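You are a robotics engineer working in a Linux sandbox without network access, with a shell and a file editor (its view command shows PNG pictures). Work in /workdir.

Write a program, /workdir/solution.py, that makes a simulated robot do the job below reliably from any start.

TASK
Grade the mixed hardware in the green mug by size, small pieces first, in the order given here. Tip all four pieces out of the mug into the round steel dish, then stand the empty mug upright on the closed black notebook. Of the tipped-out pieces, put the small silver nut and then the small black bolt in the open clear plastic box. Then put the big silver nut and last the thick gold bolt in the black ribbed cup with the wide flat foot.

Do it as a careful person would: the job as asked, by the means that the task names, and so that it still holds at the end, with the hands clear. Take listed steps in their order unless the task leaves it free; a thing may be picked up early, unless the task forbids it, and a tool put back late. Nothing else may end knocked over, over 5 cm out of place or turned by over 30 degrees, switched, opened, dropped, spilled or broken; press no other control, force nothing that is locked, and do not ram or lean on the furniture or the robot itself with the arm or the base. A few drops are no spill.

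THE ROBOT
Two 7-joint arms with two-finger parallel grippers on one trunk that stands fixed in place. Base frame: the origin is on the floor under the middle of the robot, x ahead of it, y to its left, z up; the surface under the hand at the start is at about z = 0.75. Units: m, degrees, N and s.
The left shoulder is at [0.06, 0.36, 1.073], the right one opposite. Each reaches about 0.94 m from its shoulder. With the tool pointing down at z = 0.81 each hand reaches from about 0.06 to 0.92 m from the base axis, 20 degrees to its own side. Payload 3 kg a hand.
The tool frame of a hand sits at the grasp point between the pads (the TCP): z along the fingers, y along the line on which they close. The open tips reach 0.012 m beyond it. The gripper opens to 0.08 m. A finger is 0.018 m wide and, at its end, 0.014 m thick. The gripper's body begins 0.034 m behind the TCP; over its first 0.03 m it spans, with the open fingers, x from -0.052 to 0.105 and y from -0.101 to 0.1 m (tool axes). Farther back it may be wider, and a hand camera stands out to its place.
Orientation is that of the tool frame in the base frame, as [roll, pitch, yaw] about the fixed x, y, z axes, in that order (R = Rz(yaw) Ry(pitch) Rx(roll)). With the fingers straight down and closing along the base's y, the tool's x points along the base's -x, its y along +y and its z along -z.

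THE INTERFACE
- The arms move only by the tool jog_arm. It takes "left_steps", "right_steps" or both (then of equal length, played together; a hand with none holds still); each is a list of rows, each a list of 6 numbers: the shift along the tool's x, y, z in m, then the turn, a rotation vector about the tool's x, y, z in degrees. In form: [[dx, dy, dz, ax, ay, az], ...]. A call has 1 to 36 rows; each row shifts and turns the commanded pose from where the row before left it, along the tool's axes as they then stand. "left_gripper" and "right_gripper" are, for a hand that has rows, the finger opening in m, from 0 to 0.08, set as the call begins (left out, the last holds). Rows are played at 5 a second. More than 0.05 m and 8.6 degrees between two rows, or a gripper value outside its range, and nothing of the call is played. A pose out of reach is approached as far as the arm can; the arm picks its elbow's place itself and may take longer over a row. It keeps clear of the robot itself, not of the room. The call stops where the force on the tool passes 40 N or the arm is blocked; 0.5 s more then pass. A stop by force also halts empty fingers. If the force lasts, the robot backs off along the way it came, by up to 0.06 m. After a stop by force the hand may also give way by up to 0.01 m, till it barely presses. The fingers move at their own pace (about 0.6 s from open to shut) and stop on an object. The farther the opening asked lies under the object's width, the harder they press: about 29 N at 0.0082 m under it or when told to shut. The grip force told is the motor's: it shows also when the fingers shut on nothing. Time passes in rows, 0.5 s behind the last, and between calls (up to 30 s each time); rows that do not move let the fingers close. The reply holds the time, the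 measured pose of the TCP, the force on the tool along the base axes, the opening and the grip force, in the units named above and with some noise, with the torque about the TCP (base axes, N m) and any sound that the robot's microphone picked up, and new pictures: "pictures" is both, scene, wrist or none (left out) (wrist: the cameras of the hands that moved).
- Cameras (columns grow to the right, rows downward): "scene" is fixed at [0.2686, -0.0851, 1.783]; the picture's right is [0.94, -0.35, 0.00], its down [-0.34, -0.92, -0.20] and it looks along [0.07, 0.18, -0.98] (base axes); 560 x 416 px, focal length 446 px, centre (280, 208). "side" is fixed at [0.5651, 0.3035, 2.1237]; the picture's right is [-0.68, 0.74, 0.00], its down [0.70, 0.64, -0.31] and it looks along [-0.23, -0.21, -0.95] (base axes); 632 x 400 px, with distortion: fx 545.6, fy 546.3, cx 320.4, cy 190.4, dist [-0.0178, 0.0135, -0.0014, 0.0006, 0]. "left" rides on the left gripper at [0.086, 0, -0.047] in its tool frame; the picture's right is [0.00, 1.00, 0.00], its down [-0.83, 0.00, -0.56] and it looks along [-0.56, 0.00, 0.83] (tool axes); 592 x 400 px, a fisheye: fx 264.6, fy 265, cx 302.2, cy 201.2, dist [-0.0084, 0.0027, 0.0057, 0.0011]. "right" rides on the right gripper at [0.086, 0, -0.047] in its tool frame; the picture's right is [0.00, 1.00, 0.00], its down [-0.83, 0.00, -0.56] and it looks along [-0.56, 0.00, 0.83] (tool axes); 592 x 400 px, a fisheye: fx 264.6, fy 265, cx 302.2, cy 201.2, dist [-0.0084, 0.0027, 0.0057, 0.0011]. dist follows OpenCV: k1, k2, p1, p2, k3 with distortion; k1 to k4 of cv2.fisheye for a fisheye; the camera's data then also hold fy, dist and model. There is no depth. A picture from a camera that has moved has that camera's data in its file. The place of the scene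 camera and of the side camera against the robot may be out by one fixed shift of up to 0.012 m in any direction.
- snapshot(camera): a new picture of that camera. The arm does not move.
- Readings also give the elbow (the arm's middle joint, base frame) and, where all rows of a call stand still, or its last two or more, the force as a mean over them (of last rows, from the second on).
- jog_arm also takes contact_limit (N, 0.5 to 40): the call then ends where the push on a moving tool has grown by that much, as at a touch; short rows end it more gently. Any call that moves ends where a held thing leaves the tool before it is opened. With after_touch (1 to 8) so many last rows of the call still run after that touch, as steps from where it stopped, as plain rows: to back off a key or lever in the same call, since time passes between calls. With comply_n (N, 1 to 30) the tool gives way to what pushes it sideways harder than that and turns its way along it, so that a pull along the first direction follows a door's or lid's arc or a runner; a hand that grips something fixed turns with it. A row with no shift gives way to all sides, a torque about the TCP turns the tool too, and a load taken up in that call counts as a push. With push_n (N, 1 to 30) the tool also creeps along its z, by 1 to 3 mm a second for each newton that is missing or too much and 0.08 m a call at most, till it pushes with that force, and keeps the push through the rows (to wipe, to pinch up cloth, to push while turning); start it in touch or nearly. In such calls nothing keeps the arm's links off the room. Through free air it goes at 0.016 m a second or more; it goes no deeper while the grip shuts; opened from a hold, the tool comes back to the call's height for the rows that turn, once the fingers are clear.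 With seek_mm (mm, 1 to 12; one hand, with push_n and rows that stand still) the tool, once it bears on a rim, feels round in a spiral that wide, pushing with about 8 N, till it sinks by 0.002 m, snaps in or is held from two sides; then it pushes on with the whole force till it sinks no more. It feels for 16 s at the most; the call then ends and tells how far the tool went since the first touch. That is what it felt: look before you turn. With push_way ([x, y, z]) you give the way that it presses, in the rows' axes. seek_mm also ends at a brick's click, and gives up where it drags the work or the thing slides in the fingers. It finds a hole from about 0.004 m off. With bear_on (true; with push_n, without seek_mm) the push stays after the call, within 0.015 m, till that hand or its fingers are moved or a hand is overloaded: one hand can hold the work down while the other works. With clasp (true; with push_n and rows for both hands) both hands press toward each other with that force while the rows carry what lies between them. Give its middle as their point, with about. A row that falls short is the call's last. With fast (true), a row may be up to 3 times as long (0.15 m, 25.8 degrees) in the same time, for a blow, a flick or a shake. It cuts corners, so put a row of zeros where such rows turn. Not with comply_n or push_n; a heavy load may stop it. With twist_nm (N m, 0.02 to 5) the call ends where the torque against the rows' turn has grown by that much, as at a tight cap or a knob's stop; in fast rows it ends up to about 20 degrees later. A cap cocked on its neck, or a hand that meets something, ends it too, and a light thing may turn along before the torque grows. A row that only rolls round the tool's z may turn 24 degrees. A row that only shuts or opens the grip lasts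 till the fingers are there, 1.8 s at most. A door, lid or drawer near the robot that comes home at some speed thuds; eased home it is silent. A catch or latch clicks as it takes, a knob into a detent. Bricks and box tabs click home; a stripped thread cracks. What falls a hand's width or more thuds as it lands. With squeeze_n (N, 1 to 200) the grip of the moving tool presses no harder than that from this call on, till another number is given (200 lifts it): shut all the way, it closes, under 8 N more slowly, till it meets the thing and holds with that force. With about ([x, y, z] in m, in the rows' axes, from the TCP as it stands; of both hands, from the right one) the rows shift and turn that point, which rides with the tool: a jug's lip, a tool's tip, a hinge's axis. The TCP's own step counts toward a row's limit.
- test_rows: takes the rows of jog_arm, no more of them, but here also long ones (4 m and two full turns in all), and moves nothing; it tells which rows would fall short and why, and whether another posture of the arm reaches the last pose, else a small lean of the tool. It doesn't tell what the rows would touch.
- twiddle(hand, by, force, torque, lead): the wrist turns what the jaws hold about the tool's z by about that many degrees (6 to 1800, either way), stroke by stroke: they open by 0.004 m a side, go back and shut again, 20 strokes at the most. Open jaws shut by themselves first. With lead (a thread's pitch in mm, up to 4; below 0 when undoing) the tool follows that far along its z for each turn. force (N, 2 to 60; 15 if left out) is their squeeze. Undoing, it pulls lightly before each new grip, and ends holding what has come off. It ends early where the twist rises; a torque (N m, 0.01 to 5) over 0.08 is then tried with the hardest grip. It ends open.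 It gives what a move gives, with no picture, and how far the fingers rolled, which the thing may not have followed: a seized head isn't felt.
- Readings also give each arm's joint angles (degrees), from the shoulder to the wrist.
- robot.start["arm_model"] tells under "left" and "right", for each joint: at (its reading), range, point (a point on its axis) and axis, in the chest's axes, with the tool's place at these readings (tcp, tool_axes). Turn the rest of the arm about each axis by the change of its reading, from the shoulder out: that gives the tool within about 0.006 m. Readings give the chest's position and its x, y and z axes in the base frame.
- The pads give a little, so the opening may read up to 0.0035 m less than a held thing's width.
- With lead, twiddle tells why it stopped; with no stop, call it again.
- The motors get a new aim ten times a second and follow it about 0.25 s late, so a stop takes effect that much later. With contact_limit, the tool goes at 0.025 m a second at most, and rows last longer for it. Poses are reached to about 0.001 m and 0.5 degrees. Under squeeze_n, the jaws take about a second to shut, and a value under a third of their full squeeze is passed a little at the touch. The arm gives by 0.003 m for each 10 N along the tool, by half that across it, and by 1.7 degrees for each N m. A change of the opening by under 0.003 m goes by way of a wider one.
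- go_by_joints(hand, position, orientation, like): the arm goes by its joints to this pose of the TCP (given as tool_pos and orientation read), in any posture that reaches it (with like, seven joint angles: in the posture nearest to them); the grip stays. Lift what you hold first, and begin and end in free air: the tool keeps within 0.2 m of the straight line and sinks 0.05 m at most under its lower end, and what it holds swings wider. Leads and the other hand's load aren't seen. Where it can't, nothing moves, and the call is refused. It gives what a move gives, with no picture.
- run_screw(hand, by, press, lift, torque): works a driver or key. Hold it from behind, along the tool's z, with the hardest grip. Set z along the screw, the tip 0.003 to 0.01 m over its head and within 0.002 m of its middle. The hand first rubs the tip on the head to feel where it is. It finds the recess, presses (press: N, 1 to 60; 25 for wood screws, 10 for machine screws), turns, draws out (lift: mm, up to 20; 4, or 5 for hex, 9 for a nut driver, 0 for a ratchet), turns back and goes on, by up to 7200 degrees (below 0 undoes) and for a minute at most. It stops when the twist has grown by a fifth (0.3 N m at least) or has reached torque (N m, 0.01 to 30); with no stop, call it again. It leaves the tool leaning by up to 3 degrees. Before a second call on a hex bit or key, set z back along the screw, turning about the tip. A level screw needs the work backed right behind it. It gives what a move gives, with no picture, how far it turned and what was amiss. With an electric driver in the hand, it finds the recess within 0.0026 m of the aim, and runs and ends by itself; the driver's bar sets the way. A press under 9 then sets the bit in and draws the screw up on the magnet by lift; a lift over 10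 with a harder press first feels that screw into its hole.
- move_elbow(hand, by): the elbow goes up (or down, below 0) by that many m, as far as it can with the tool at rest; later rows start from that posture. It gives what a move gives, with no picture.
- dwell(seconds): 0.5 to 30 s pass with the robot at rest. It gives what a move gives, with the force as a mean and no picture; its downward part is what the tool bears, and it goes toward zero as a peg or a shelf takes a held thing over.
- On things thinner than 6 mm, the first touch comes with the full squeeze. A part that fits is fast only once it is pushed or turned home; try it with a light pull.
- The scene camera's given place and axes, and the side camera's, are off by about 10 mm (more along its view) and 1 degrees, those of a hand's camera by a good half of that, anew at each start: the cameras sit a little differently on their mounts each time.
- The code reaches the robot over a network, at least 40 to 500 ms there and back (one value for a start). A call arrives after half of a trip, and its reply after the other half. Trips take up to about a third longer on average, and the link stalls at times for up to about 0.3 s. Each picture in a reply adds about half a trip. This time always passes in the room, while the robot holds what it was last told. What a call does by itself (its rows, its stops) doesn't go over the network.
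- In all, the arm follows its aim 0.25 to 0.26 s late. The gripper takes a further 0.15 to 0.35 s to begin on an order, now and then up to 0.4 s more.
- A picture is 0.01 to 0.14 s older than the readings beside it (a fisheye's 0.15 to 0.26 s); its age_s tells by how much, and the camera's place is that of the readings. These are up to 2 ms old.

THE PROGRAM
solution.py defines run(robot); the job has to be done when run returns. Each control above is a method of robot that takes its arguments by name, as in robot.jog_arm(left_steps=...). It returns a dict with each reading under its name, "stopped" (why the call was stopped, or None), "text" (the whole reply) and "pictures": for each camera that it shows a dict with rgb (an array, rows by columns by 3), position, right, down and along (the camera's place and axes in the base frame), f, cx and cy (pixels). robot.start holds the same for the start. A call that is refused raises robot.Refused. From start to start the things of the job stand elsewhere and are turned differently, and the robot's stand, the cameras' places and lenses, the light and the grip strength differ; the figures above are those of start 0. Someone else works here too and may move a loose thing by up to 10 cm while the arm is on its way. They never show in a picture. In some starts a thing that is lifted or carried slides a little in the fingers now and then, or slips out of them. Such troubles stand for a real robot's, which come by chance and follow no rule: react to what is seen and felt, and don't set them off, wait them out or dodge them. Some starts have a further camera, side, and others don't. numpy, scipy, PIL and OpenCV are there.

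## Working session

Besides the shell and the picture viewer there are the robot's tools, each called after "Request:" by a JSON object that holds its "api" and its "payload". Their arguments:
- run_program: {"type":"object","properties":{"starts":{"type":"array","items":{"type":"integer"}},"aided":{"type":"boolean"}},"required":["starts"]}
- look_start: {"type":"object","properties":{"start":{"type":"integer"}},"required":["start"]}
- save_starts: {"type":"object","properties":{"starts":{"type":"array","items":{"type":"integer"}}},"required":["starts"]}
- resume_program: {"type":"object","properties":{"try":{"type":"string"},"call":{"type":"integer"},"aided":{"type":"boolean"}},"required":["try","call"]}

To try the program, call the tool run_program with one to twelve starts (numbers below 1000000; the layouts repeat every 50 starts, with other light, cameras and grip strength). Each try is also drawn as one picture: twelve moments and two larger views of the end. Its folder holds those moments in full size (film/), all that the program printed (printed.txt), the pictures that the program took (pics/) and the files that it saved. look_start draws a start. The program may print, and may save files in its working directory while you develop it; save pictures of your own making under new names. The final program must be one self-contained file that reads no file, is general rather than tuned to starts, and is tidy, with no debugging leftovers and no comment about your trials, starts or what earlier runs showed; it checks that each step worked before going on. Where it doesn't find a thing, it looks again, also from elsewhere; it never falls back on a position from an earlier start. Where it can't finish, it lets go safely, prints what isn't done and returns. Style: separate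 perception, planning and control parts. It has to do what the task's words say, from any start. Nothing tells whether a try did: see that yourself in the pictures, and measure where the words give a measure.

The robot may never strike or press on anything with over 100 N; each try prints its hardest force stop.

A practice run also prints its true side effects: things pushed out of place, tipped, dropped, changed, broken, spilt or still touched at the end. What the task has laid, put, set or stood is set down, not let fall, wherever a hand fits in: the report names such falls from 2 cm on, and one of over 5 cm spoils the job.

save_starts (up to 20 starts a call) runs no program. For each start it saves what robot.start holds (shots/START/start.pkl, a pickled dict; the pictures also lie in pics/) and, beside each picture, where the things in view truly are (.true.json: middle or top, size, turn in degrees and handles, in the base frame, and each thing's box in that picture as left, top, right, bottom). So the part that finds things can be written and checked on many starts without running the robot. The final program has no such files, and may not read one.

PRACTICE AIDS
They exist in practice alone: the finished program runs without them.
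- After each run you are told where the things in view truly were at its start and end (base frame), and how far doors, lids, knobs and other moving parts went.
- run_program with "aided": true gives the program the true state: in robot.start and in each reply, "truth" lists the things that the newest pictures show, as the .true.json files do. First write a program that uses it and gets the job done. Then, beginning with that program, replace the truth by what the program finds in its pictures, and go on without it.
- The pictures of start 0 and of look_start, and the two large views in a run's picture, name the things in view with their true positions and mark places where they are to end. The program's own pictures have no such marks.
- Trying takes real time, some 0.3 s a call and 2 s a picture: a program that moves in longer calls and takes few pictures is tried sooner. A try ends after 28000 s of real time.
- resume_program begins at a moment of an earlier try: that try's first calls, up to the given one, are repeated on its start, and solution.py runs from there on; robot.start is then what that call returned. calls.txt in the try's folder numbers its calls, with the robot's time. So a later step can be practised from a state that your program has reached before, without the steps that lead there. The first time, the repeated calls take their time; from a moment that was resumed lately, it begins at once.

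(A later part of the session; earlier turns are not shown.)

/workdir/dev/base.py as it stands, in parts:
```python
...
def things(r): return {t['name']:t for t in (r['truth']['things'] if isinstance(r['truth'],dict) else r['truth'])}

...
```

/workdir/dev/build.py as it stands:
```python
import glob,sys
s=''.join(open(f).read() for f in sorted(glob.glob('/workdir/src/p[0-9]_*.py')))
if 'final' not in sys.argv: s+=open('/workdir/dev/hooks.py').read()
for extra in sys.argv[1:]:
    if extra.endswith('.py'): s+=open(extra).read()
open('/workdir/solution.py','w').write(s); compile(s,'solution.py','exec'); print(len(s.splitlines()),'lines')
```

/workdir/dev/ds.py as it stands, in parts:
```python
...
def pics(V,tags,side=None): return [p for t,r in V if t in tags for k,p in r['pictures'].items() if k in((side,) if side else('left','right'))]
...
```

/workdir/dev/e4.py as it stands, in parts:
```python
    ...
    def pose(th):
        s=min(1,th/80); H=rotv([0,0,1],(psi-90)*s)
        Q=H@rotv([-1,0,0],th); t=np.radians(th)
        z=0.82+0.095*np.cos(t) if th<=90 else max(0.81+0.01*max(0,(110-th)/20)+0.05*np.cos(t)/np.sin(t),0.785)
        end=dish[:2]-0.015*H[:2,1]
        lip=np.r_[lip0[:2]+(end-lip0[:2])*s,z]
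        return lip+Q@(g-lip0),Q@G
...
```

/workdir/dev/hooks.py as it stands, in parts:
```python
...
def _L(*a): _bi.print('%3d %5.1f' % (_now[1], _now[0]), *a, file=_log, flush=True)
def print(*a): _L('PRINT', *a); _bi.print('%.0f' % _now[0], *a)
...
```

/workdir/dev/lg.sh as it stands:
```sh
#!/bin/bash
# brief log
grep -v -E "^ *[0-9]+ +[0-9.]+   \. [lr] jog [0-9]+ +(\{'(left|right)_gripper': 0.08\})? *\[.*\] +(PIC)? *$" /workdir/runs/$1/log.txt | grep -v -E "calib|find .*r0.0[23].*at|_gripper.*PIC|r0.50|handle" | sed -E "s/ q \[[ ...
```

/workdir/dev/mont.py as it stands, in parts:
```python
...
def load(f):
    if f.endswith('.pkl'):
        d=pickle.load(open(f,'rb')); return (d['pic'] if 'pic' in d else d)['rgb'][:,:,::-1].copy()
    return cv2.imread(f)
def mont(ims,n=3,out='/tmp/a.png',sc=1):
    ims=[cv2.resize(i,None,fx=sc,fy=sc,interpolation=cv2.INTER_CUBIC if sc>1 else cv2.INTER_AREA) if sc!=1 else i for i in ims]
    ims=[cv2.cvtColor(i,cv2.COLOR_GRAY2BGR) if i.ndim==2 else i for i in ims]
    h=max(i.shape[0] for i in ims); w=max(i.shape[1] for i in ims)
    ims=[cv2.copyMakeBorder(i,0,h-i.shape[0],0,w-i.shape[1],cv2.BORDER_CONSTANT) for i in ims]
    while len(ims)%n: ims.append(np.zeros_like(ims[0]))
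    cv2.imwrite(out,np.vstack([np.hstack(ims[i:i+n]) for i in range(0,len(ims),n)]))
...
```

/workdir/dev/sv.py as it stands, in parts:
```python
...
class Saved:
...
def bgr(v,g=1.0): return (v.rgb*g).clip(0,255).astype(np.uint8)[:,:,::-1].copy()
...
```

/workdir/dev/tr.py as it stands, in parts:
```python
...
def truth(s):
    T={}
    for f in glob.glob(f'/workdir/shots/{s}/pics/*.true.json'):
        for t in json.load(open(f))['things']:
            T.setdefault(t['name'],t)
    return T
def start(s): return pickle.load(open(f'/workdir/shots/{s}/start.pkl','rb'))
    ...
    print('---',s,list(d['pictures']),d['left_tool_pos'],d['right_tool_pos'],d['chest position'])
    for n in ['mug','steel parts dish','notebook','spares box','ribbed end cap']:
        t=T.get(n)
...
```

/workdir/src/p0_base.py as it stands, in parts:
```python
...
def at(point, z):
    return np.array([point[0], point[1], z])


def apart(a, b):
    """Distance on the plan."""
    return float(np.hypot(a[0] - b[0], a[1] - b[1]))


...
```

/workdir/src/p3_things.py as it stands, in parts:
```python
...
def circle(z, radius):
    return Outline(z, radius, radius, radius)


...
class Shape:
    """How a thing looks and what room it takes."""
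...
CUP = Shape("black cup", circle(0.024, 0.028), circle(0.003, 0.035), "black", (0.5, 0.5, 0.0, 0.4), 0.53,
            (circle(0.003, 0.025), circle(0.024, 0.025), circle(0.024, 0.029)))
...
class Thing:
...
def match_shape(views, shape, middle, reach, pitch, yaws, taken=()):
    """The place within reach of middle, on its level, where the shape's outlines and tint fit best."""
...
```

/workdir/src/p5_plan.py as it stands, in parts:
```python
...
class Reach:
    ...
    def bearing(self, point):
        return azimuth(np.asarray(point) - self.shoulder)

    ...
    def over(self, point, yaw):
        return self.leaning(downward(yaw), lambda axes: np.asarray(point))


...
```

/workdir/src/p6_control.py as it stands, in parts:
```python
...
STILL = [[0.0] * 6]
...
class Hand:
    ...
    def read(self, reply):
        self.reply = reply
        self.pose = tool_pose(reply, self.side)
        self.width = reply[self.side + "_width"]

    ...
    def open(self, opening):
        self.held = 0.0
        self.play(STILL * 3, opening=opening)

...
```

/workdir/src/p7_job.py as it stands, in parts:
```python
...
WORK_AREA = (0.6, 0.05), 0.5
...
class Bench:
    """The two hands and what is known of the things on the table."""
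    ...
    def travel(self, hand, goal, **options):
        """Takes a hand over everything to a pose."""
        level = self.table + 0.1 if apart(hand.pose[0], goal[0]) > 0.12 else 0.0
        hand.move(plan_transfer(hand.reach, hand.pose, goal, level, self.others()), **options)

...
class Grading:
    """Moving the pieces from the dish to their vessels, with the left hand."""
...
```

```bash
cd /workdir
cat dev/tr.py | head -20; cat > dev/faults.py <<'EOF'

# ---- development only: injected faults, to exercise the recovery code ----
import json as _js, glob as _gl
_F = {}
def _layout(start):
    c = [t['centre'] for t in start['truth'] if t['name'] == 'steel parts dish'][0]
    best = None
    for k in range(40):
        for f in _gl.glob(f'/workdir/shots/{k}/pics/*scene.true.json'):
            d = _js.load(open(f)); d = d if isinstance(d, list) else d.get('things')
            for t in d:
                if t['name'] == 'steel parts dish':
                    e = np.linalg.norm(np.subtract(t['centre'], c))
                    if best is None or e < best[0]: best = e, k
    return best[1]
def _take(name):
    if _F.get(name):
        v = _F[name].pop(0)
        if v is not None: _L('FAULT', name, v)
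        return v
def _shifted(thing, d): return Thing(thing.shape, thing.foot + at(d, 0), thing.yaw, thing.score)
_survey = Bench.survey
def _survey2(self):
    _survey(self)
    for shape in list(self.things):
        d = _take('after survey ' + shape.name)
        if d == 'lost': del self.things[shape]
        elif d: self.things[shape] = _shifted(self.things[shape], d)
Bench.survey = _survey2
_inspect = Grading.inspect
def _inspect2(self, site, kinds, count=5):
    d = _take('before inspect ' + site.shape.name)
    if d: site = self.bench.things[site.shape] = _shifted(site, d)
    site, pieces = _inspect(self, site, kinds, count)
    d = _take('after inspect ' + site.shape.name)
    if d:
        site = self.bench.things[site.shape] = _shifted(site, d)
        for p in pieces.values(): p.middle = p.middle + at(d, 0)
    return site, pieces
Grading.inspect = _inspect2
_locate = Bench.locate
def _locate2(self, hand, shape, near=None, **o):
    thing, view = _locate(self, hand, shape, near, **o)
    d = _take('after locate ' + shape.name)
    if d: thing = self.things[shape] = _shifted(thing, d)
    return thing, view
Bench.locate = _locate2
_deliver = Grading.deliver
def _deliver2(self, kind, shape):
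    share = _take('drop ' + kind.name)
    if share is not None:
        hand = self.hand; goal = self.bench.things[shape].foot
        place = at(hand.pose[0] + share * (goal - hand.pose[0]), self.bench.table + 0.1)
        self.bench.travel(hand, hand.reach.over(place, hand.reach.bearing(place)))
        for g in (hand.held + 0.006, 0.0): hand.robot.jog_arm(left_steps=STILL * 3, left_gripper=g)
    return _deliver(self, kind, shape)
Grading.deliver = _deliver2
_run0 = _run
def _run(robot):
    k = _layout(robot.start); _F.update(_js.load(open('/workdir/dev/faults.json')).get(str(k), {})); _L('LAYOUT', k, _F)
    _run0(robot)
EOF
cat > dev/faults.json <<'EOF'
{"35": {"after survey green mug": [[0.07,-0.07]], "after survey steel dish": [[-0.03,0.09]], "after survey black notebook": [[0.07,0.07]], "after survey clear box": [[0.09,0.04]], "after survey black cup": [[-0.07,0.07]], "before inspect steel dish": [[0.06,-0.07]]},
 "36": {"after locate green mug": [[0.03,0.03]], "after inspect steel dish": [[0.02,-0.015],null,[0.06,0.06]], "after locate clear box": [[0.0,0.05]], "after locate black cup": [[0.02,0.0],null,[0.05,-0.05]]},
 "38": {"drop small silver nut": [0.55], "drop big silver nut": [0.6]},
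 "39": {"drop small black bolt": [0.55], "drop thick gold bolt": [0.6]}}
EOF
python3 - <<'EOF'
import json,glob
f=glob.glob('/workdir/shots/35/pics/*scene.true.json'); print(f); d=json.load(open(f[0])); print(type(d), str(d)[:300])
EOF
python3 dev/build.py dev/faults.py
```

```text
import json,glob,pickle,sys
import numpy as np
def truth(s):
    T={}
    for f in glob.glob(f'/workdir/shots/{s}/pics/*.true.json'):
        for t in json.load(open(f))['things']:
            T.setdefault(t['name'],t)
    return T
def start(s): return pickle.load(open(f'/workdir/shots/{s}/start.pkl','rb'))
if __name__=='__main__':
  for s in range(int(sys.argv[1]),int(sys.argv[2])):
    T=truth(s); d=start(s)
    print('---',s,list(d['pictures']),d['left_tool_pos'],d['right_tool_pos'],d['chest position'])
    for n in ['mug','steel parts dish','notebook','spares box','ribbed end cap']:
        t=T.get(n)
        if t: print('  ',n,t['centre'],t['size'],t['yaw'],t.get('handles',''),t['foot_top_z'])
        else: print('  ',n,'MISSING')
    print('  ',[n for n in T if n not in ['mug','steel parts dish','notebook','spares box','ribbed end cap']])
['/workdir/shots/35/pics/000_scene.true.json']
<class 'dict'> {'time_s': 0.0, 'things': [{'name': 'mug', 'centre': [0.35, -0.298, 0.797], 'size': [0.116, 0.078, 0.095], 'yaw': -90.0, 'tilt': 0, 'foot_top_z': [0.75, 0.845], 'handles': [[0.35, -0.352, 0.805]], 'box': [196, 237, 239, 277]}, {'name': 'steel parts dish', 'centre': [0.313, -0.118, 0.771], 'size': [0
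1724 lines
```

Request:
{"api": "run_program", "payload": {"starts": [35,36,38,39], "aided": true}}

```text
start 35: the program ran to its end; ended at 472 s after 119 calls; force stops 0; side effects: none; picture: runs/020_start35/film.png
truly, at the start (base frame, m): mug middle [0.35, -0.298, 0.797], turned -90.0 degrees; steel parts dish middle [0.313, -0.118, 0.771], turned 164.0 degrees; notebook middle [0.602, -0.194, 0.756], turned 170.0 degrees; spares box middle [0.288, 0.179, 0.78], turned 64.0 degrees; ten-millimetre nut middle [0.346, -0.262, 0.761], turned -90.0 degrees; ribbed end cap middle [0.539, 0.096, 0.762], turned -51.0 degrees; short eight-millimetre bolt middle [0.371, -0.284, 0.762], turned -90.0 degrees; yellow bolt middle [0.515, -0.34, 0.768], turned -78.0 degrees; yellow nut middle [0.515, -0.34, 0.764], turned -78.0 degrees; big silver bolt middle [0.55, -0.4, 0.771], turned -78.0 degrees; big silver nut middle [0.55, -0.4, 0.765], turned -78.0 degrees; vented controller lid middle [0.559, 0.228, 0.784], turned -61.0 degrees; green circuit board middle [0.63, -0.5, 0.76], turned -82.0 degrees
truly, at the end (base frame, m): mug middle [0.592, -0.204, 0.81], turned -138.0 degrees; steel parts dish middle [0.313, -0.118, 0.771], turned 164.0 degrees; notebook middle [0.602, -0.194, 0.756], turned 170.0 degrees; spares box middle [0.288, 0.179, 0.78], turned 64.0 degrees; short five-millimetre bolt middle [0.293, 0.192, 0.757], turned 38.0 degrees; ten-millimetre nut middle [0.539, 0.095, 0.758], turned -148.0 degrees; ribbed end cap middle [0.539, 0.096, 0.762], turned -51.0 degrees; short eight-millimetre bolt middle [0.535, 0.102, 0.767], turned -31.0 degrees; big silver bolt middle [0.55, -0.4, 0.771], turned -78.0 degrees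; big silver nut middle [0.55, -0.4, 0.765], turned -78.0 degrees; yellow bolt middle [0.515, -0.34, 0.768], turned -78.0 degrees; yellow nut middle [0.515, -0.34, 0.764], turned -78.0 degrees; soldering iron middle [0.644, -0.615, 0.793], turned -90.0 degrees; green circuit board middle [0.63, -0.5, 0.76], turned -82.0 degrees; black controller box cord middle [0.667, 0.478, 0.764]; soldering iron cord middle [0.581, -0.701, 0.757]
truly, parts that move: controller power button slides from 0 (shut) to 2 (open) mm: -0 at the start, -0 to -0 on the way, -0 at the end; touch pad slides from 0 (shut) to 1 (open) mm: -0 at the start, -0 to -0 on the way, -0 at the end

start 36: the program ran to its end; ended at 745 s after 184 calls; force stops 0; side effects: none; picture: runs/020_start36/film.png
truly, at the start (base frame, m): mug middle [0.4, -0.198, 0.797], turned -90.0 degrees; steel parts dish middle [0.382, -0.033, 0.771], turned 165.0 degrees; notebook middle [0.635, -0.105, 0.756], turned 102.0 degrees; spares box middle [0.335, 0.362, 0.78], turned 156.0 degrees; short five-millimetre bolt middle [0.381, -0.189, 0.76], turned -85.0 degrees; ten-millimetre nut middle [0.396, -0.162, 0.761], turned -90.0 degrees; ribbed end cap middle [0.782, 0.139, 0.762], turned 85.0 degrees; short eight-millimetre bolt middle [0.421, -0.184, 0.762], turned -90.0 degrees; big silver bolt middle [0.6, -0.3, 0.771], turned -78.0 degrees; big silver nut middle [0.6, -0.3, 0.765], turned -78.0 degrees; yellow bolt middle [0.565, -0.24, 0.768], turned -78.0 degrees; yellow nut middle [0.565, -0.24, 0.764], turned -78.0 degrees; soldering iron middle [0.694, -0.515, 0.793], turned -90.0 degrees; green circuit board middle [0.68, -0.4, 0.76], turned -82.0 degrees; soldering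 iron rest middle [0.7, -0.515, 0.778], turned -90.0 degrees; soldering iron cord middle [0.631, -0.601, 0.757]
truly, at the end (base frame, m): mug middle [0.623, -0.116, 0.81], turned -135.0 degrees; steel parts dish middle [0.382, -0.033, 0.771], turned 165.0 degrees; notebook middle [0.635, -0.105, 0.756], turned 102.0 degrees; spares box middle [0.335, 0.362, 0.78], turned 156.0 degrees; ten-millimetre nut middle [0.77, 0.138, 0.762], turned -2.0 degrees; ribbed end cap middle [0.782, 0.14, 0.762], turned 86.0 degrees; short eight-millimetre bolt middle [0.887, 0.109, 0.759], turned 138.0 degrees; soldering iron middle [0.694, -0.515, 0.793], turned -90.0 degrees; vented controller lid middle [0.609, 0.328, 0.784], turned -61.0 degrees; soldering iron cord middle [0.631, -0.601, 0.757]; black controller box middle [0.616, 0.331, 0.766], turned -69.0 degrees; big silver bolt middle [0.6, -0.3, 0.771], turned -78.0 degrees; big silver nut middle [0.6, -0.3, 0.765], turned -78.0 degrees
truly, parts that move: controller power button slides from 0 (shut) to 2 (open) mm: -0 at the start, -0 to -0 on the way, -0 at the end; touch pad slides from 0 (shut) to 1 (open) mm: -0 at the start, -0 to -0 on the way, -0 at the end; ctrl key slides from 0 (shut) to 1 (open) mm: -0 at the start, -0 to -0 on the way, -0 at the end; alt key slides from 0 (shut) to 1 (open) mm: -0 at the start, -0 to -0 on the way, -0 at the end
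58 the mug does not stand empty on the notebook: the mug has moved; trying again
165 the small silver nut is not in the clear box: the steel dish has moved; trying again
239 the small silver nut is not in the clear box: the clear box has moved; trying again
301 the small black bolt is not in the clear box: the steel dish has moved; trying again
364 the small black bolt is not in the clear box: the fingers have missed the small black bolt; trying again
478 the big silver nut is not in the black cup: the hand has met the black cup; trying again
541 the thick gold bolt is not in the black cup: the black cup has moved; trying again
560 the thick gold bolt is not in the black cup: the black cup has moved; trying again
574 the thick gold bolt is not in the black cup: the black cup has moved; trying again
586 the thick gold bolt is not in the black cup: the black cup has moved; trying again
599 the thick gold bolt is not in the black cup: the black cup has moved; trying again
611 the thick gold bolt is not in the black cup: the black cup has moved; trying again
624 the thick gold bolt is not in the black cup: the black cup has moved; trying again
639 the thick gold bolt is not in the black cup: the hand has met the black cup; trying again
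650 the thick gold bolt is not in the black cup: the black cup has moved; trying again
663 the thick gold bolt is not in the black cup: the hand has met the black cup; trying again
674 the thick gold bolt is not in the black cup: the black cup has moved; trying again
687 the thick gold bolt is not in the black cup: the black cup has moved; trying again
702 the thick gold bolt is not in the black cup: the black cup has moved; trying again

start 38: the program ran to its end; ended at 256 s after 64 calls; force stops 0; side effects: none; picture: runs/020_start38/film.png
truly, at the start (base frame, m): mug middle [0.4, -0.248, 0.797], turned -90.0 degrees; steel parts dish middle [0.411, 0.035, 0.771], turned -30.0 degrees; notebook middle [0.643, -0.062, 0.756], turned -14.0 degrees; spares box middle [0.36, 0.248, 0.78], turned -12.0 degrees; short five-millimetre bolt middle [0.381, -0.239, 0.76], turned -85.0 degrees; ten-millimetre nut middle [0.396, -0.212, 0.761], turned -90.0 degrees; ribbed end cap middle [0.677, 0.15, 0.762], turned 161.0 degrees; short eight-millimetre bolt middle [0.421, -0.234, 0.762], turned -90.0 degrees; big silver bolt middle [0.6, -0.35, 0.771], turned -78.0 degrees; big silver nut middle [0.6, -0.35, 0.765], turned -78.0 degrees; yellow bolt middle [0.565, -0.29, 0.768], turned -78.0 degrees; yellow nut middle [0.565, -0.29, 0.764], turned -78.0 degrees; green circuit board middle [0.68, -0.45, 0.76], turned -82.0 degrees; soldering iron middle [0.694, -0.565, 0.793], turned -90.0 degrees; vented controller lid middle [0.609, 0.278, 0.784], turned -61.0 degrees; soldering iron rest middle [0.7, -0.565, 0.778], turned -90.0 degrees
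truly, at the end (base frame, m): mug middle [0.637, -0.074, 0.81], turned -123.0 degrees; steel parts dish middle [0.411, 0.035, 0.771], turned -30.0 degrees; notebook middle [0.643, -0.062, 0.756], turned -14.0 degrees; six-millimetre nut middle [0.374, 0.148, 0.755], turned -35.0 degrees; spares box middle [0.36, 0.248, 0.78], turned -12.0 degrees; short five-millimetre bolt middle [0.381, 0.015, 0.767], turned -165.0 degrees; ten-millimetre nut middle [0.414, 0.044, 0.768], turned -25.0 degrees; ribbed end cap middle [0.677, 0.15, 0.762], turned 161.0 degrees; short eight-millimetre bolt middle [0.423, 0.014, 0.769], turned -149.0 degrees; soldering iron middle [0.694, -0.565, 0.793], turned -90.0 degrees; big silver bolt middle [0.6, -0.35, 0.771], turned -78.0 degrees; big silver nut middle [0.6, -0.35, 0.765], turned -78.0 degrees; yellow bolt middle [0.565, -0.29, 0.768], turned -78.0 degrees; yellow nut middle [0.565, -0.29, 0.764], turned -78.0 degrees; vented controller lid middle [0.609, 0.278, 0.784], turned -61.0 degrees; soldering iron cord middle [0.631, -0.651, 0.757]
truly, parts that move: controller power button slides from 0 (shut) to 2 (open) mm: -0 at the start, -0 to -0 on the way, -0 at the end
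210 the small silver nut is not in the clear box: it has slipped from the fingers; trying again
249 Stopped: the small silver nut cannot be gripped where it lies. Not done: put the small silver nut in the clear box; put the small black bolt in the clear box; put the big silver nut in the black cup; put the thick gold bolt in the black cup.

start 39: the program ran to its end; ended at 673 s after 172 calls; force stops 0; side effects: none; picture: runs/020_start39/film.png
truly, at the start (base frame, m): mug middle [0.35, -0.248, 0.797], turned -90.0 degrees; steel parts dish middle [0.338, -0.027, 0.771], turned 111.0 degrees; notebook middle [0.608, -0.15, 0.756], turned -6.0 degrees; six-millimetre nut middle [0.348, -0.248, 0.759], turned -90.0 degrees; spares box middle [0.379, 0.392, 0.78], turned -21.0 degrees; short five-millimetre bolt middle [0.331, -0.239, 0.76], turned -85.0 degrees; ten-millimetre nut middle [0.346, -0.212, 0.761], turned -90.0 degrees; ribbed end cap middle [0.497, 0.068, 0.762], turned 101.0 degrees; short eight-millimetre bolt middle [0.371, -0.234, 0.762], turned -90.0 degrees; yellow bolt middle [0.515, -0.29, 0.768], turned -78.0 degrees; yellow nut middle [0.515, -0.29, 0.764], turned -78.0 degrees; big silver bolt middle [0.55, -0.35, 0.771], turned -78.0 degrees; big silver nut middle [0.55, -0.35, 0.765], turned -78.0 degrees; green circuit board middle [0.63, -0.45, 0.76], turned -82.0 degrees; soldering iron middle [0.644, -0.565, 0.793], turned -90.0 degrees; medium spanner middle [0.75, -0.18, 0.754], turned -90.0 degrees
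truly, at the end (base frame, m): mug middle [0.6, -0.164, 0.81], turned -133.0 degrees; steel parts dish middle [0.338, -0.027, 0.771], turned 111.0 degrees; notebook middle [0.608, -0.15, 0.756], turned -6.0 degrees; spares box middle [0.379, 0.392, 0.78], turned -21.0 degrees; ten-millimetre nut middle [0.496, 0.068, 0.758], turned -153.0 degrees; ribbed end cap middle [0.497, 0.068, 0.762], turned 101.0 degrees; short eight-millimetre bolt middle [0.479, 0.072, 0.772], turned -143.0 degrees; soldering iron middle [0.644, -0.565, 0.793], turned -90.0 degrees; big silver bolt middle [0.55, -0.35, 0.771], turned -78.0 degrees; big silver nut middle [0.55, -0.35, 0.765], turned -78.0 degrees; yellow bolt middle [0.515, -0.29, 0.768], turned -78.0 degrees; yellow nut middle [0.515, -0.29, 0.764], turned -78.0 degrees; green circuit board middle [0.63, -0.45, 0.76], turned -82.0 degrees; soldering iron cord middle [0.581, -0.651, 0.757]; vented controller lid middle [0.559, 0.278, 0.784], turned -61.0 degrees; long six-millimetre bolt middle [0.646, 0.462, 0.754], turned 110.0 degrees
truly, parts that move: controller power button slides from 0 (shut) to 2 (open) mm: -0 at the start, -0 to -0 on the way, -0 at the end
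240 the small black bolt is not in the clear box: it has slipped from the fingers; trying again
561 the thick gold bolt is not in the black cup: it has slipped from the fingers; trying again
```

```bash
cd /workdir && grep -n -E "FAULT|PRINT|find black cup|NOT THERE|release black|piece black cup" runs/020_start36/log.txt | sed -n '12,200p' | cut -c1-170 | awk 'NR<45'; echo ...; tail -32 runs/020_start36/log.txt | cut -c1-200
```

```text
155: 72 301.0 PRINT the small black bolt is not in the clear box: the steel dish has moved; trying again
183: 91 364.5 PRINT the small black bolt is not in the clear box: the fingers have missed the small black bolt; trying again
227:120 469.5 find black cup 1 r0.12 z751 0.99 at [782.  137.6] err [ 0.  -1.4]
228:120 469.5 FAULT after locate black cup [0.02, 0.0]
229:120 469.5 release black cup at [ 2.7 -1.  17.6] tips 5.6 lean 2 2.8s
233:123 477.7 PRINT the big silver nut is not in the black cup: the hand has met the black cup; trying again
235:124 480.1 find black cup 1 r0.12 z751 0.93 at [782.4 137.2] err [-0.6 -1.8]
236:124 480.1 release black cup at [ 3.  -0.3 17.9] tips 5.9 lean 0 1.4s
244:131 500.2 find black cup 3 r0.03 z751 1.00 at [782.4 138. ] err [-0.6 -1. ]
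245:131 500.2 piece black cup | big silver nut 0.41 tilt 89 at [-11.9  -2.1   8.5] err [-0.5 -0.1  0.3]
260:142 535.8 find black cup 1 r0.12 z751 0.94 at [782.8 138. ] err [-0.2 -1. ]
261:142 535.8 FAULT after locate black cup [0.05, -0.05]
262:142 535.8 release black cup at [-1.7  0.7 20.8] tips 8.8 lean 16 2.5s
264:143 540.8 NOT THERE black cup err [ 49.8 -51. ]
265:143 540.8 PRINT the thick gold bolt is not in the black cup: the black cup has moved; trying again
267:144 543.9 find black cup 1 r0.12 z751 0.61 at [929.6 118.8] err [146.6 -20.2]
269:145 547.8 find black cup 1 r0.12 z751 1.11 at [889.6 116. ] err [106.6 -23. ]
271:146 550.8 find black cup 1 r0.12 z751 0.91 at [900.4 114.4] err [117.4 -24.6]
272:146 550.8 release black cup at [-11.5   5.   38.3] tips 26.3 lean 42 5.1s
274:147 560.2 NOT THERE black cup err [117.4 -24.6]
275:147 560.2 PRINT the thick gold bolt is not in the black cup: the black cup has moved; trying again
277:148 564.9 find black cup 1 r0.12 z751 1.05 at [896.  116.4] err [113.  -22.6]
278:148 564.9 release black cup at [-7.8  1.3 31.7] tips 19.7 lean 42 4.4s
280:149 574.1 NOT THERE black cup err [113.  -22.6]
281:149 574.1 PRINT the thick gold bolt is not in the black cup: the black cup has moved; trying again
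283:150 578.3 find black cup 1 r0.12 z751 0.91 at [901.2 112. ] err [118.2 -27. ]
284:150 578.3 release black cup at [-13.4   3.2  38.3] tips 26.3 lean 42 3.8s
286:151 586.0 NOT THERE black cup err [118.2 -27. ]
287:151 586.0 PRINT the thick gold bolt is not in the black cup: the black cup has moved; trying again
289:152 590.8 find black cup 1 r0.12 z751 1.05 at [896.  116.4] err [113.  -22.6]
290:152 590.8 release black cup at [-7.8  1.3 31.7] tips 19.7 lean 42 3.1s
292:153 598.6 NOT THERE black cup err [113.  -22.6]
293:153 598.6 PRINT the thick gold bolt is not in the black cup: the black cup has moved; trying again
295:154 602.6 find black cup 1 r0.12 z751 0.92 at [899.6 112.8] err [116.6 -26.2]
296:154 602.6 release black cup at [-11.5   3.2  35.4] tips 23.4 lean 42 4.0s
298:155 610.6 NOT THERE black cup err [116.6 -26.2]
299:155 610.6 PRINT the thick gold bolt is not in the black cup: the black cup has moved; trying again
301:156 615.4 find black cup 1 r0.12 z751 1.06 at [896.4 116. ] err [113.4 -23. ]
302:156 615.4 release black cup at [-7.8  3.2 32.8] tips 20.8 lean 42 4.0s
304:157 624.1 NOT THERE black cup err [113.4 -23. ]
305:157 624.1 PRINT the thick gold bolt is not in the black cup: the black cup has moved; trying again
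307:158 628.1 find black cup 1 r0.12 z751 0.91 at [898.  114.4] err [115.  -24.6]
308:158 628.1 release black cup at [-9.7  3.2 33.7] tips 21.7 lean 42 4.3s
312:161 638.7 PRINT the thick gold bolt is not in the black cup: the hand has met the black cup; trying again
...
169 673.9 PRINT the thick gold bolt is not in the black cup: the black cup has moved; trying again
170 677.9   . l jog 16  [879.7  58.2 846.7] w6.5 f [-0.2 -0.1 -0.1] q [ 34  69 -21  61   8  16 -70] PIC 
170 677.9 find black cup 1 r0.12 z751 0.89 at [902.4 112.8] err [120.4 -27.2]
170 677.9 release black cup at [-13.4   6.8  44. ] tips 32.0 lean 42 4.5s
171 687.4   . l jog 21  [889.5 119.  814.7] w6.5 f [ 0.1  0.  -0.6] q [ 30  71 -18  61  47  10   0] PIC 
171 687.4 NOT THERE black cup err [120.4 -27.2]
171 687.4 PRINT the thick gold bolt is not in the black cup: the black cup has moved; trying again
172 692.9   . l jog 24  [845.3  70.8 847.1] w6.5 f [-0.5 -0.1 -0.9] q [ 30  63 -14  61   1  39 -92] PIC 
172 692.9 find black cup 1 r0.12 z751 1.07 at [896. 116.] err [114. -24.]
172 692.9 release black cup at [-7.8  1.3 31.8] tips 19.8 lean 42 4.1s
173 701.8   . l jog 20  [887.1 116.8 805.4] w6.5 f [ 0.7 -1.7 -0.4] q [ 27  71 -12  62  38   7 -25] PIC 
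173 701.8 NOT THERE black cup err [114. -24.]
173 701.8 PRINT the thick gold bolt is not in the black cup: the black cup has moved; trying again
174 705.7   . l jog 16  [879.2  60.5 846.9] w6.5 f [ 1.  -0.4 -0.1] q [ 33  68 -20  60   7  20 -70] PIC 
174 705.7 find black cup 1 r0.12 z751 0.92 at [898.8 114. ] err [116.8 -26. ]
174 705.7 release black cup at [-11.5   3.2  35.3] tips 23.3 lean 42 4.6s
175 714.3   . l jog 16  [886.9 117.6 806.5] w6.5 f [0.1 0.5 0. ] q [ 27  71 -13  62  40   8 -26] PIC 
176 715.9   . l jog 6 {'contact_limit': 3.0} [887.1 117.3 796.3] w6.5 f [-0.2  0.3 -0.5] q [ 26  72 -12  60  40   7 -27]  stopped in row 5 (left hand): the force on the tool changed by as much
177 717.3   . l jog 3 {'left_gripper': 0.012} [887.1 117.3 796.2] w11.6 f [-0.1 -0.1 -0.5] q [ 26  72 -12  60  40   7 -27]  
178 718.2   . l jog 1  [887.9 116.  807.6] w11.6 f [ 0.2 -0.8 -0.3] q [ 27  71 -13  61  39   8 -25]  
179 722.9   . l jog 20 {'left_gripper': 0.08} [872.   72.  812.2] w79.8 f [-0.6  0.3  0.1] q [ 30  70 -16  61   0  18 -90] PIC 
180 726.3   . l jog 14 {'left_gripper': 0.08} [864.8 138.5 810.7] w79.8 f [0.2 0.3 0.1] q [  11   65    8   60  -15   35 -158] PIC 
180 726.3 find black cup 2 r0.03 z751 0.62 at [889.2 106.4] err [107.2 -33.6]
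181 730.6   . l jog 17  [882.9  56.5 847.7] w79.8 f [ 0.5  0.  -0.5] q [ 33  69 -20  60   7  14 -69] PIC 
181 730.6 find black cup 1 r0.12 z751 0.82 at [902.4  99.6] err [120.4 -40.4]
182 734.4   . l jog 15 {'left_gripper': 0.08} [875.6 104.9 810.4] w79.8 f [-0.7 -0.3  0.1] q [  18   68    0   60  -13   25 -135] PIC 
183 737.3   . l jog 11 {'left_gripper': 0.08} [859.1  53.  811.4] w79.8 f [-0.2 -0.2 -0.4] q [ 29  68 -12  60  -5  23 -91] PIC 
183 737.3 find black cup 2 r0.03 z751 0.72 at [894.  106.8] err [112.  -33.2]
183 737.3 piece black cup | thick gold bolt 1.38 tilt 93 at [-8.3  1.   5.6] err [-1.3 -1.2  0.4]
183 737.3 piece black cup | big silver nut 0.26 tilt 94 at [19.6  7.  10.1] err [143.6 -24.2   1.8]
184 744.7   . l jog 26  [ 402.2  500.3 1100.9] w79.8 f [ 0.4  0.7 -0.3] q [  6 -36 -25 146 -15  69  14]  
184 744.7 END
```

```bash
cd /workdir && bash dev/lg.sh 020_start38 150 | tail -22; echo; bash dev/lg.sh 020_start39 150 | grep -v "^[0-9]* \. " | sed -n '/FAULT/,$p'
```

```text
32 . l 7 c: 3.0 [384.1 54.9 777.4] w20.7 
33 . l 3 g: 0.0 [384.1 55. 777.7] w6.9 
34 release steel dish at [6.9 -24.7 13.3] tips 1.3 lean 0 0.3s
36 . l 11 c: 3.0 [418.6 11.1 777.5] w6.9 STOP11
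37 . l 3 g: 0.012 [418.6 11.1 777.5] w11.8 
43 piece small nut 0.46 tilt 92 at [-28.7 -9.1 5.7] err [-0.9 0.5 0.7]
43 piece black bolt 1.21 tilt 93 at [-30.5 -19.4 4.1] err [-0.7 1.2 1.1]
43 piece big nut 0.60 tilt 2 at [2.5 8.9 4.4] err [-0.7 0.5 0.4]
43 piece gold bolt 0.96 tilt 96 at [11.6 -21.2 5.7] err [-0.6 0.4 0.7]
43 grasp small nut firm cost 3.5 width 5.7 open 15.8 at [380.4 33.8 777.3] lean 0 0.3s
45 . l 6 c: 3.0 [379.9 34.1 788.1] w15.9 
46 . l 7 c: 3.0 [380.7 33.1 777.7] w15.9 
47 . l 3 g: 0.0 [380.8 33.3 777.8] w4.6 
48 FAULT drop small nut 0.55
50 . l 3 g: 0.0106 [367.4 152.5 851.1] w10.9 
51 . l 3 g: 0.0 [367.3 152.5 851.1] w0.2 
53 PRINT the small nut is not in the clear box: it has slipped from the fingers; trying again
58 piece clear box | small nut UNSEEN true [15.2 -100. 1.5]
63 piece table | small nut 0.34 tilt 85 at [-21.1 16.7 5.1] err [-0.5 1.2 0.7]
63 grasp small nut None 0.6s
63 PRINT Stopped: the small nut cannot be gripped where it lies. Not done: put the small silver nut in the clear box; put the black bolt in the clear 
64 END

52 FAULT drop black bolt 0.55
57 PRINT the black bolt is not in the clear box: it has slipped from the fingers; trying again
62 piece clear box | black bolt UNSEEN true [-18.2 -200.8 -0.8]
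62 piece clear box | small nut 0.39 tilt 3 at [12.5 -5. 2.8] err [-0.3 -0.2 0.6]
67 piece table | black bolt UNSEEN true [-31.5 -110.8 2.2]
72 piece table | black bolt UNSEEN true [-145.1 -192.9 2.2]
77 piece table | black bolt UNSEEN true [54.9 -192.9 -0.8]
82 piece table | black bolt UNSEEN true [-95.1 -279.5 2.2]
87 piece table | black bolt UNSEEN true [-95.1 -106.3 2.2]
92 piece table | black bolt UNSEEN true [4.9 -279.5 2.2]
97 piece table | black bolt 1.11 tilt 95 at [-17.1 -29.6 3.6] err [0.7 -0.9 1.5]
97 grasp black bolt firm cost 0.0 width 5.2 open 19.0 at [361.8 189.2 764.1] lean 0 0.2s
103 find clear box 1 r0.12 z751 0.50 at [379.2 390.8] err [0.2 -1.2]
103 release clear box at [-23.7 5.2 34.4] tips 22.4 lean 10 1.7s
110 piece clear box | black bolt 1.06 tilt 95 at [-18.2 12.6 3.7] err [0.6 -0.6 0.5]
110 piece clear box | small nut 0.38 tilt 4 at [12.8 -5.1 3.2] err [-0.4 -0.3 1.1]
115 piece big nut 0.56 tilt 2 at [-22.1 23.3 4.4] err [-0.1 -0.3 0.7]
115 piece gold bolt 1.02 tilt 94 at [-19.1 -5.1 6.2] err [0.9 -0.7 1.5]
115 grasp big nut firm cost 0.3 width 16.9 open 26.2 at [315.6 -1.3 777.6] lean 0 0.2s
121 find black cup 1 r0.12 z751 0.99 at [497.2 67.6] err [0.2 -0.4]
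121 release black cup at [-2.4 1.9 34.5] tips 22.5 lean 0 5.9s
128 piece black cup | big nut 0.63 tilt 15 at [-0.2 -0.2 6.3] err [1. -1.4 2.2]
133 piece gold bolt 1.05 tilt 96 at [-19.4 -5.1 5.9] err [0.6 -0.7 1.2]
133 grasp gold bolt firm cost 0.2 width 8.8 open 19.0 at [318.6 -32.7 777.6] lean 0 0.2s
138 FAULT drop gold bolt 0.6
143 PRINT the gold bolt is not in the black cup: it has slipped from the fingers; trying again
148 piece table | gold bolt UNSEEN true [-88.5 -15.1 1.2]
153 piece black cup | gold bolt UNSEEN true [-73.2 -37.8 1.2]
153 piece black cup | big nut 0.63 tilt 3 at [-0.7 0. 4.5] err [0.5 -1.2 0.3]
158 piece table | gold bolt 0.94 tilt 95 at [-1. 19.7 5.4] err [0.3 -1. 1.3]
158 grasp gold bolt firm cost 2.7 width 16.2 open 27.2 at [432.4 22.9 764.1] lean 0 0.2s
164 find black cup 1 r0.12 z751 0.99 at [497.2 66.8] err [0.2 -1.2]
164 release black cup at [4.9 -10.4 34.5] tips 22.5 lean 0 2.2s
171 piece black cup | gold bolt 0.91 tilt 0 at [-17.5 5.1 19.3] err [0.7 -0.1 1.2]
171 piece black cup | big nut 0.63 tilt 12 at [-0.8 -0.5 6. ] err [0.4 -1.7 1.8]
172 END
```

```bash
cd /workdir
cat > dev/t18.py <<'EOF'
exec(open('/workdir/dev/sv.py').read())
import tr
print({k:v for k,v in tr.truth(27)['small black pot'].items() if k!='box'}); print({k:v for k,v in tr.truth(27)['ribbed end cap'].items() if k!='box'})
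S=Saved('020_start36')
ims=[bgr(S.view(c),1.5) for c in (120,144,145,146)]
mont(ims,2)
EOF
sed -n 1,20p dev/mont.py; OMP_NUM_THREADS=1 python3 dev/t18.py
```

```text
import sys,cv2,pickle,numpy as np
def load(f):
    if f.endswith('.pkl'):
        d=pickle.load(open(f,'rb')); return (d['pic'] if 'pic' in d else d)['rgb'][:,:,::-1].copy()
    return cv2.imread(f)
def mont(ims,n=3,out='/tmp/a.png',sc=1):
    ims=[cv2.resize(i,None,fx=sc,fy=sc,interpolation=cv2.INTER_CUBIC if sc>1 else cv2.INTER_AREA) if sc!=1 else i for i in ims]
    ims=[cv2.cvtColor(i,cv2.COLOR_GRAY2BGR) if i.ndim==2 else i for i in ims]
    h=max(i.shape[0] for i in ims); w=max(i.shape[1] for i in ims)
    ims=[cv2.copyMakeBorder(i,0,h-i.shape[0],0,w-i.shape[1],cv2.BORDER_CONSTANT) for i in ims]
    while len(ims)%n: ims.append(np.zeros_like(ims[0]))
    cv2.imwrite(out,np.vstack([np.hstack(ims[i:i+n]) for i in range(0,len(ims),n)]))
if __name__=='__main__':
    mont([load(f) for f in sys.argv[3:]],int(sys.argv[1]),sc=float(sys.argv[2]))
{'name': 'small black pot', 'centre': [0.84, 0.123, 0.767], 'size': [0.057, 0.055, 0.035], 'yaw': -90.0, 'tilt': 0, 'foot_top_z': [0.75, 0.785]}
{'name': 'ribbed end cap', 'centre': [0.727, 0.204, 0.762], 'size': [0.071, 0.071, 0.024], 'yaw': 97.0, 'tilt': 0, 'foot_top_z': [0.75, 0.774]}
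```

View /tmp/a.png

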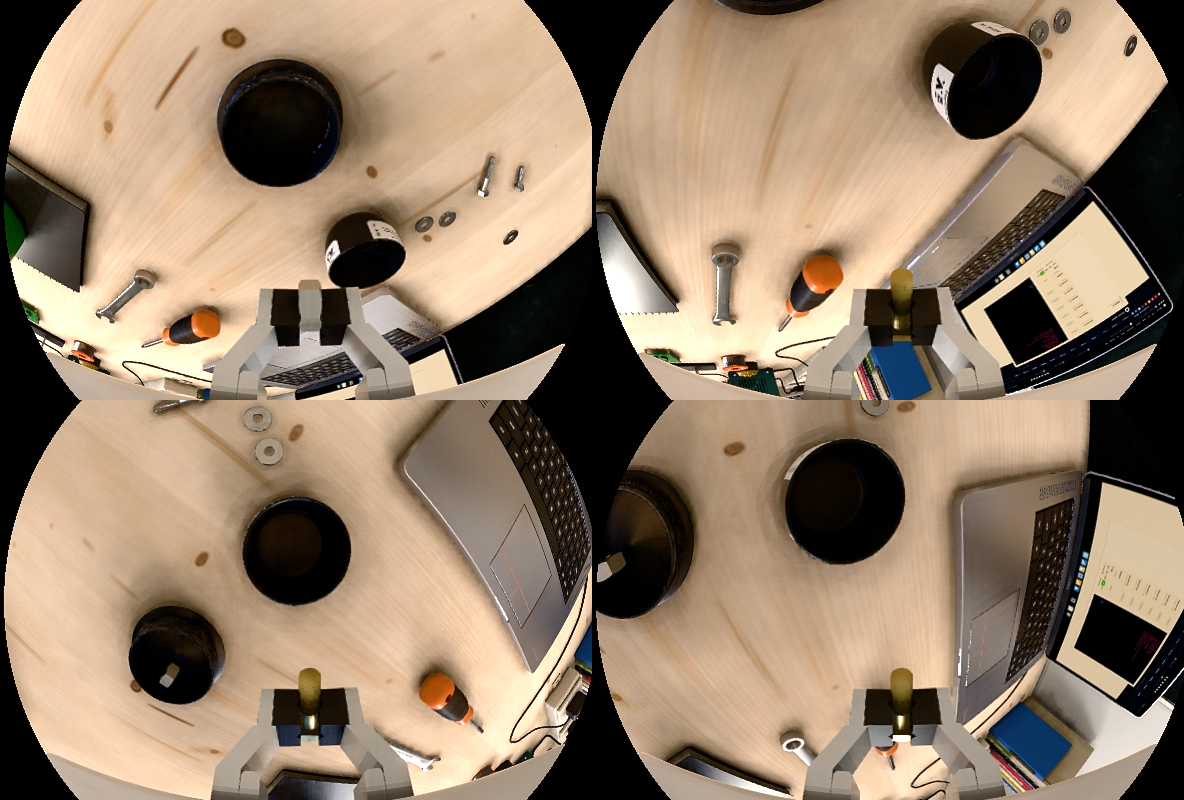

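```bash
cd /workdir && cat > dev/t19.py <<'EOF'
exec(open('/workdir/dev/sv.py').read())
POT = Shape("black pot", circle(0.035, 0.0275), circle(0.003, 0.025), "black", (0.5, 0.0, 0.0, 0.4), 0.4, (circle(0.003, 0.025), circle(0.035, 0.028)))
seen=set()
for d in sorted(glob.glob('/workdir/runs/01[4-8]_*')+glob.glob('/workdir/runs/020_*'))[::-1]:
    n=d.split('/')[-1]; k=n.split('start')[1]
    if k in seen: continue
    seen.add(k); S=Saved(n)
    T={t['name']:np.array(t['centre']) for c in sorted(S.pics) for t in S.pics[c].get('truth') or []}
    V=[S.view(c,s) for c in (0,1,4,5) for s in ('left','right')]
    cup,pot=at(T['ribbed end cap'],.751),at(T['small black pot'],.751)
    sc=[match_shape(V,sh,p,0.02,0.002,[0.]).score for sh in (CUP,POT) for p in (cup,pot)]
    others=[Thing(BYNAME[e[3]],*e[6]) for e in S.things if e[1]==5 and e[6]]
    second=match_shape(V,CUP,at(WORK_AREA[0],.751),WORK_AREA[1],0.002,[0.],others)
    p=match_shape(V,POT,at(WORK_AREA[0],.751),WORK_AREA[1],0.002,[0.],others)
    print(k,'d%.0f'%(apart(cup,pot)*1e3),'CUP@cup %.2f @pot %.2f | POT@cup %.2f @pot %.2f'%tuple(sc),'| 2nd cup %.2f (%.0f) best pot %.2f (%.0f)'%(second.score,apart(second.foot,pot)*1e3,p.score,apart(p.foot,pot)*1e3),flush=True)
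EOF
OMP_NUM_THREADS=1 python3 dev/t19.py
```

```text
39 d343 CUP@cup 0.99 @pot 0.40 | POT@cup 0.59 @pot 0.38 | 2nd cup 0.53 (311) best pot 0.49 (320)
38 d226 CUP@cup 0.97 @pot 0.22 | POT@cup 0.57 @pot 0.22 | 2nd cup 0.48 (341) best pot 0.46 (664)
36 d113 CUP@cup 0.93 @pot 0.45 | POT@cup 0.53 @pot 0.45 | 2nd cup 0.48 (377) best pot 0.47 (317)
35 d309 CUP@cup 0.99 @pot 0.33 | POT@cup 0.54 @pot 0.31 | 2nd cup 0.51 (307) best pot 0.50 (319)
34 d208 CUP@cup 0.87 @pot 0.10 | POT@cup 0.49 @pot 0.11 | 2nd cup 0.47 (309) best pot 0.50 (317)
33 d133 CUP@cup 0.55 @pot 0.09 | POT@cup 0.32 @pot 0.09 | 2nd cup 0.47 (338) best pot 0.44 (341)
32 d117 CUP@cup 0.46 @pot 0.33 | POT@cup 0.31 @pot 0.31 | 2nd cup 0.51 (337) best pot 0.49 (382)
31 d180 CUP@cup 0.73 @pot 0.10 | POT@cup 0.37 @pot 0.14 | 2nd cup 0.50 (309) best pot 0.52 (316)
30 d127 CUP@cup 0.71 @pot 0.15 | POT@cup 0.41 @pot 0.16 | 2nd cup 0.49 (339) best pot 0.48 (340)
29 d313 CUP@cup 1.06 @pot 0.37 | POT@cup 0.63 @pot 0.35 | 2nd cup 0.54 (340) best pot 0.50 (347)
28 d346 CUP@cup 1.02 @pot 0.36 | POT@cup 0.61 @pot 0.34 | 2nd cup 0.50 (312) best pot 0.47 (347)
27 d139 CUP@cup 1.02 @pot 0.56 | POT@cup 0.51 @pot 0.55 | 2nd cup 0.56 (6) best pot 0.55 (2)
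26 d152 CUP@cup 0.87 @pot 0.42 | POT@cup 0.52 @pot 0.38 | 2nd cup 0.51 (310) best pot 0.50 (319)
25 d246 CUP@cup 0.84 @pot 0.14 | POT@cup 0.45 @pot 0.15 | 2nd cup 0.46 (311) best pot 0.51 (320)
24 d136 CUP@cup 0.75 @pot 0.12 | POT@cup 0.48 @pot 0.13 | 2nd cup 0.47 (311) best pot 0.46 (340)
23 d306 CUP@cup 0.97 @pot 0.25 | POT@cup 0.54 @pot 0.25 | 2nd cup 0.48 (338) best pot 0.47 (346)
22 d296 CUP@cup 0.95 @pot 0.47 | POT@cup 0.63 @pot 0.44 | 2nd cup 0.56 (312) best pot 0.50 (317)
21 d114 CUP@cup 0.86 @pot 0.32 | POT@cup 0.49 @pot 0.32 | 2nd cup 0.49 (374) best pot 0.48 (383)
20 d198 CUP@cup 0.99 @pot 0.37 | POT@cup 0.55 @pot 0.38 | 2nd cup 0.53 (379) best pot 0.51 (382)
19 d331 CUP@cup 0.96 @pot 0.55 | POT@cup 0.58 @pot 0.52 | 2nd cup 0.56 (8) best pot 0.53 (2)
18 d121 CUP@cup 0.61 @pot 0.14 | POT@cup 0.37 @pot 0.15 | 2nd cup 0.49 (312) best pot 0.51 (318)
17 d306 CUP@cup 1.02 @pot 0.40 | POT@cup 0.56 @pot 0.39 | 2nd cup 0.52 (339) best pot 0.49 (382)
16 d345 CUP@cup 0.95 @pot 0.11 | POT@cup 0.53 @pot 0.10 | 2nd cup 0.46 (762) best pot 0.46 (812)
15 d97 CUP@cup 0.94 @pot 0.59 | POT@cup 0.57 @pot 0.52 | 2nd cup 0.58 (9) best pot 0.51 (1)
14 d177 CUP@cup 0.69 @pot 0.14 | POT@cup 0.41 @pot 0.16 | 2nd cup 0.47 (337) best pot 0.47 (659)
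13 d129 CUP@cup 0.79 @pot 0.17 | POT@cup 0.47 @pot 0.19 | 2nd cup 0.48 (371) best pot 0.48 (381)
12 d349 CUP@cup 0.97 @pot 0.46 | POT@cup 0.62 @pot 0.44 | 2nd cup 0.52 (307) best pot 0.51 (317)
9 d155 CUP@cup 0.85 @pot 0.18 | POT@cup 0.49 @pot 0.18 | 2nd cup 0.50 (338) best pot 0.49 (381)
8 d258 CUP@cup 1.00 @pot 0.23 | POT@cup 0.61 @pot 0.24 | 2nd cup 0.47 (369) best pot 0.46 (315)
5 d277 CUP@cup 0.94 @pot 0.15 | POT@cup 0.53 @pot 0.16 | 2nd cup 0.50 (310) best pot 0.48 (316)
4 d264 CUP@cup 0.96 @pot 0.56 | POT@cup 0.62 @pot 0.54 | 2nd cup 0.55 (9) best pot 0.54 (1)
2 d297 CUP@cup 1.01 @pot 0.38 | POT@cup 0.65 @pot 0.35 | 2nd cup 0.51 (328) best pot 0.52 (313)
11 d175 CUP@cup 0.85 @pot 0.16 | POT@cup 0.48 @pot 0.18 | 2nd cup 0.50 (312) best pot 0.52 (316)
10 d296 CUP@cup 1.02 @pot 0.36 | POT@cup 0.51 @pot 0.34 | 2nd cup 0.51 (311) best pot 0.52 (347)
37 d160 CUP@cup 0.75 @pot 0.25 | POT@cup 0.48 @pot 0.24 | 2nd cup 0.48 (702) best pot 0.48 (758)
3 d255 CUP@cup 0.96 @pot 0.13 | POT@cup 0.55 @pot 0.14 | 2nd cup 0.49 (307) best pot 0.51 (316)
1 d173 CUP@cup 0.94 @pot 0.46 | POT@cup 0.52 @pot 0.41 | 2nd cup 0.51 (350) best pot 0.48 (346)
0 d354 CUP@cup 1.10 @pot 0.20 | POT@cup 0.59 @pot 0.21 | 2nd cup 0.49 (370) best pot 0.45 (315)
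```

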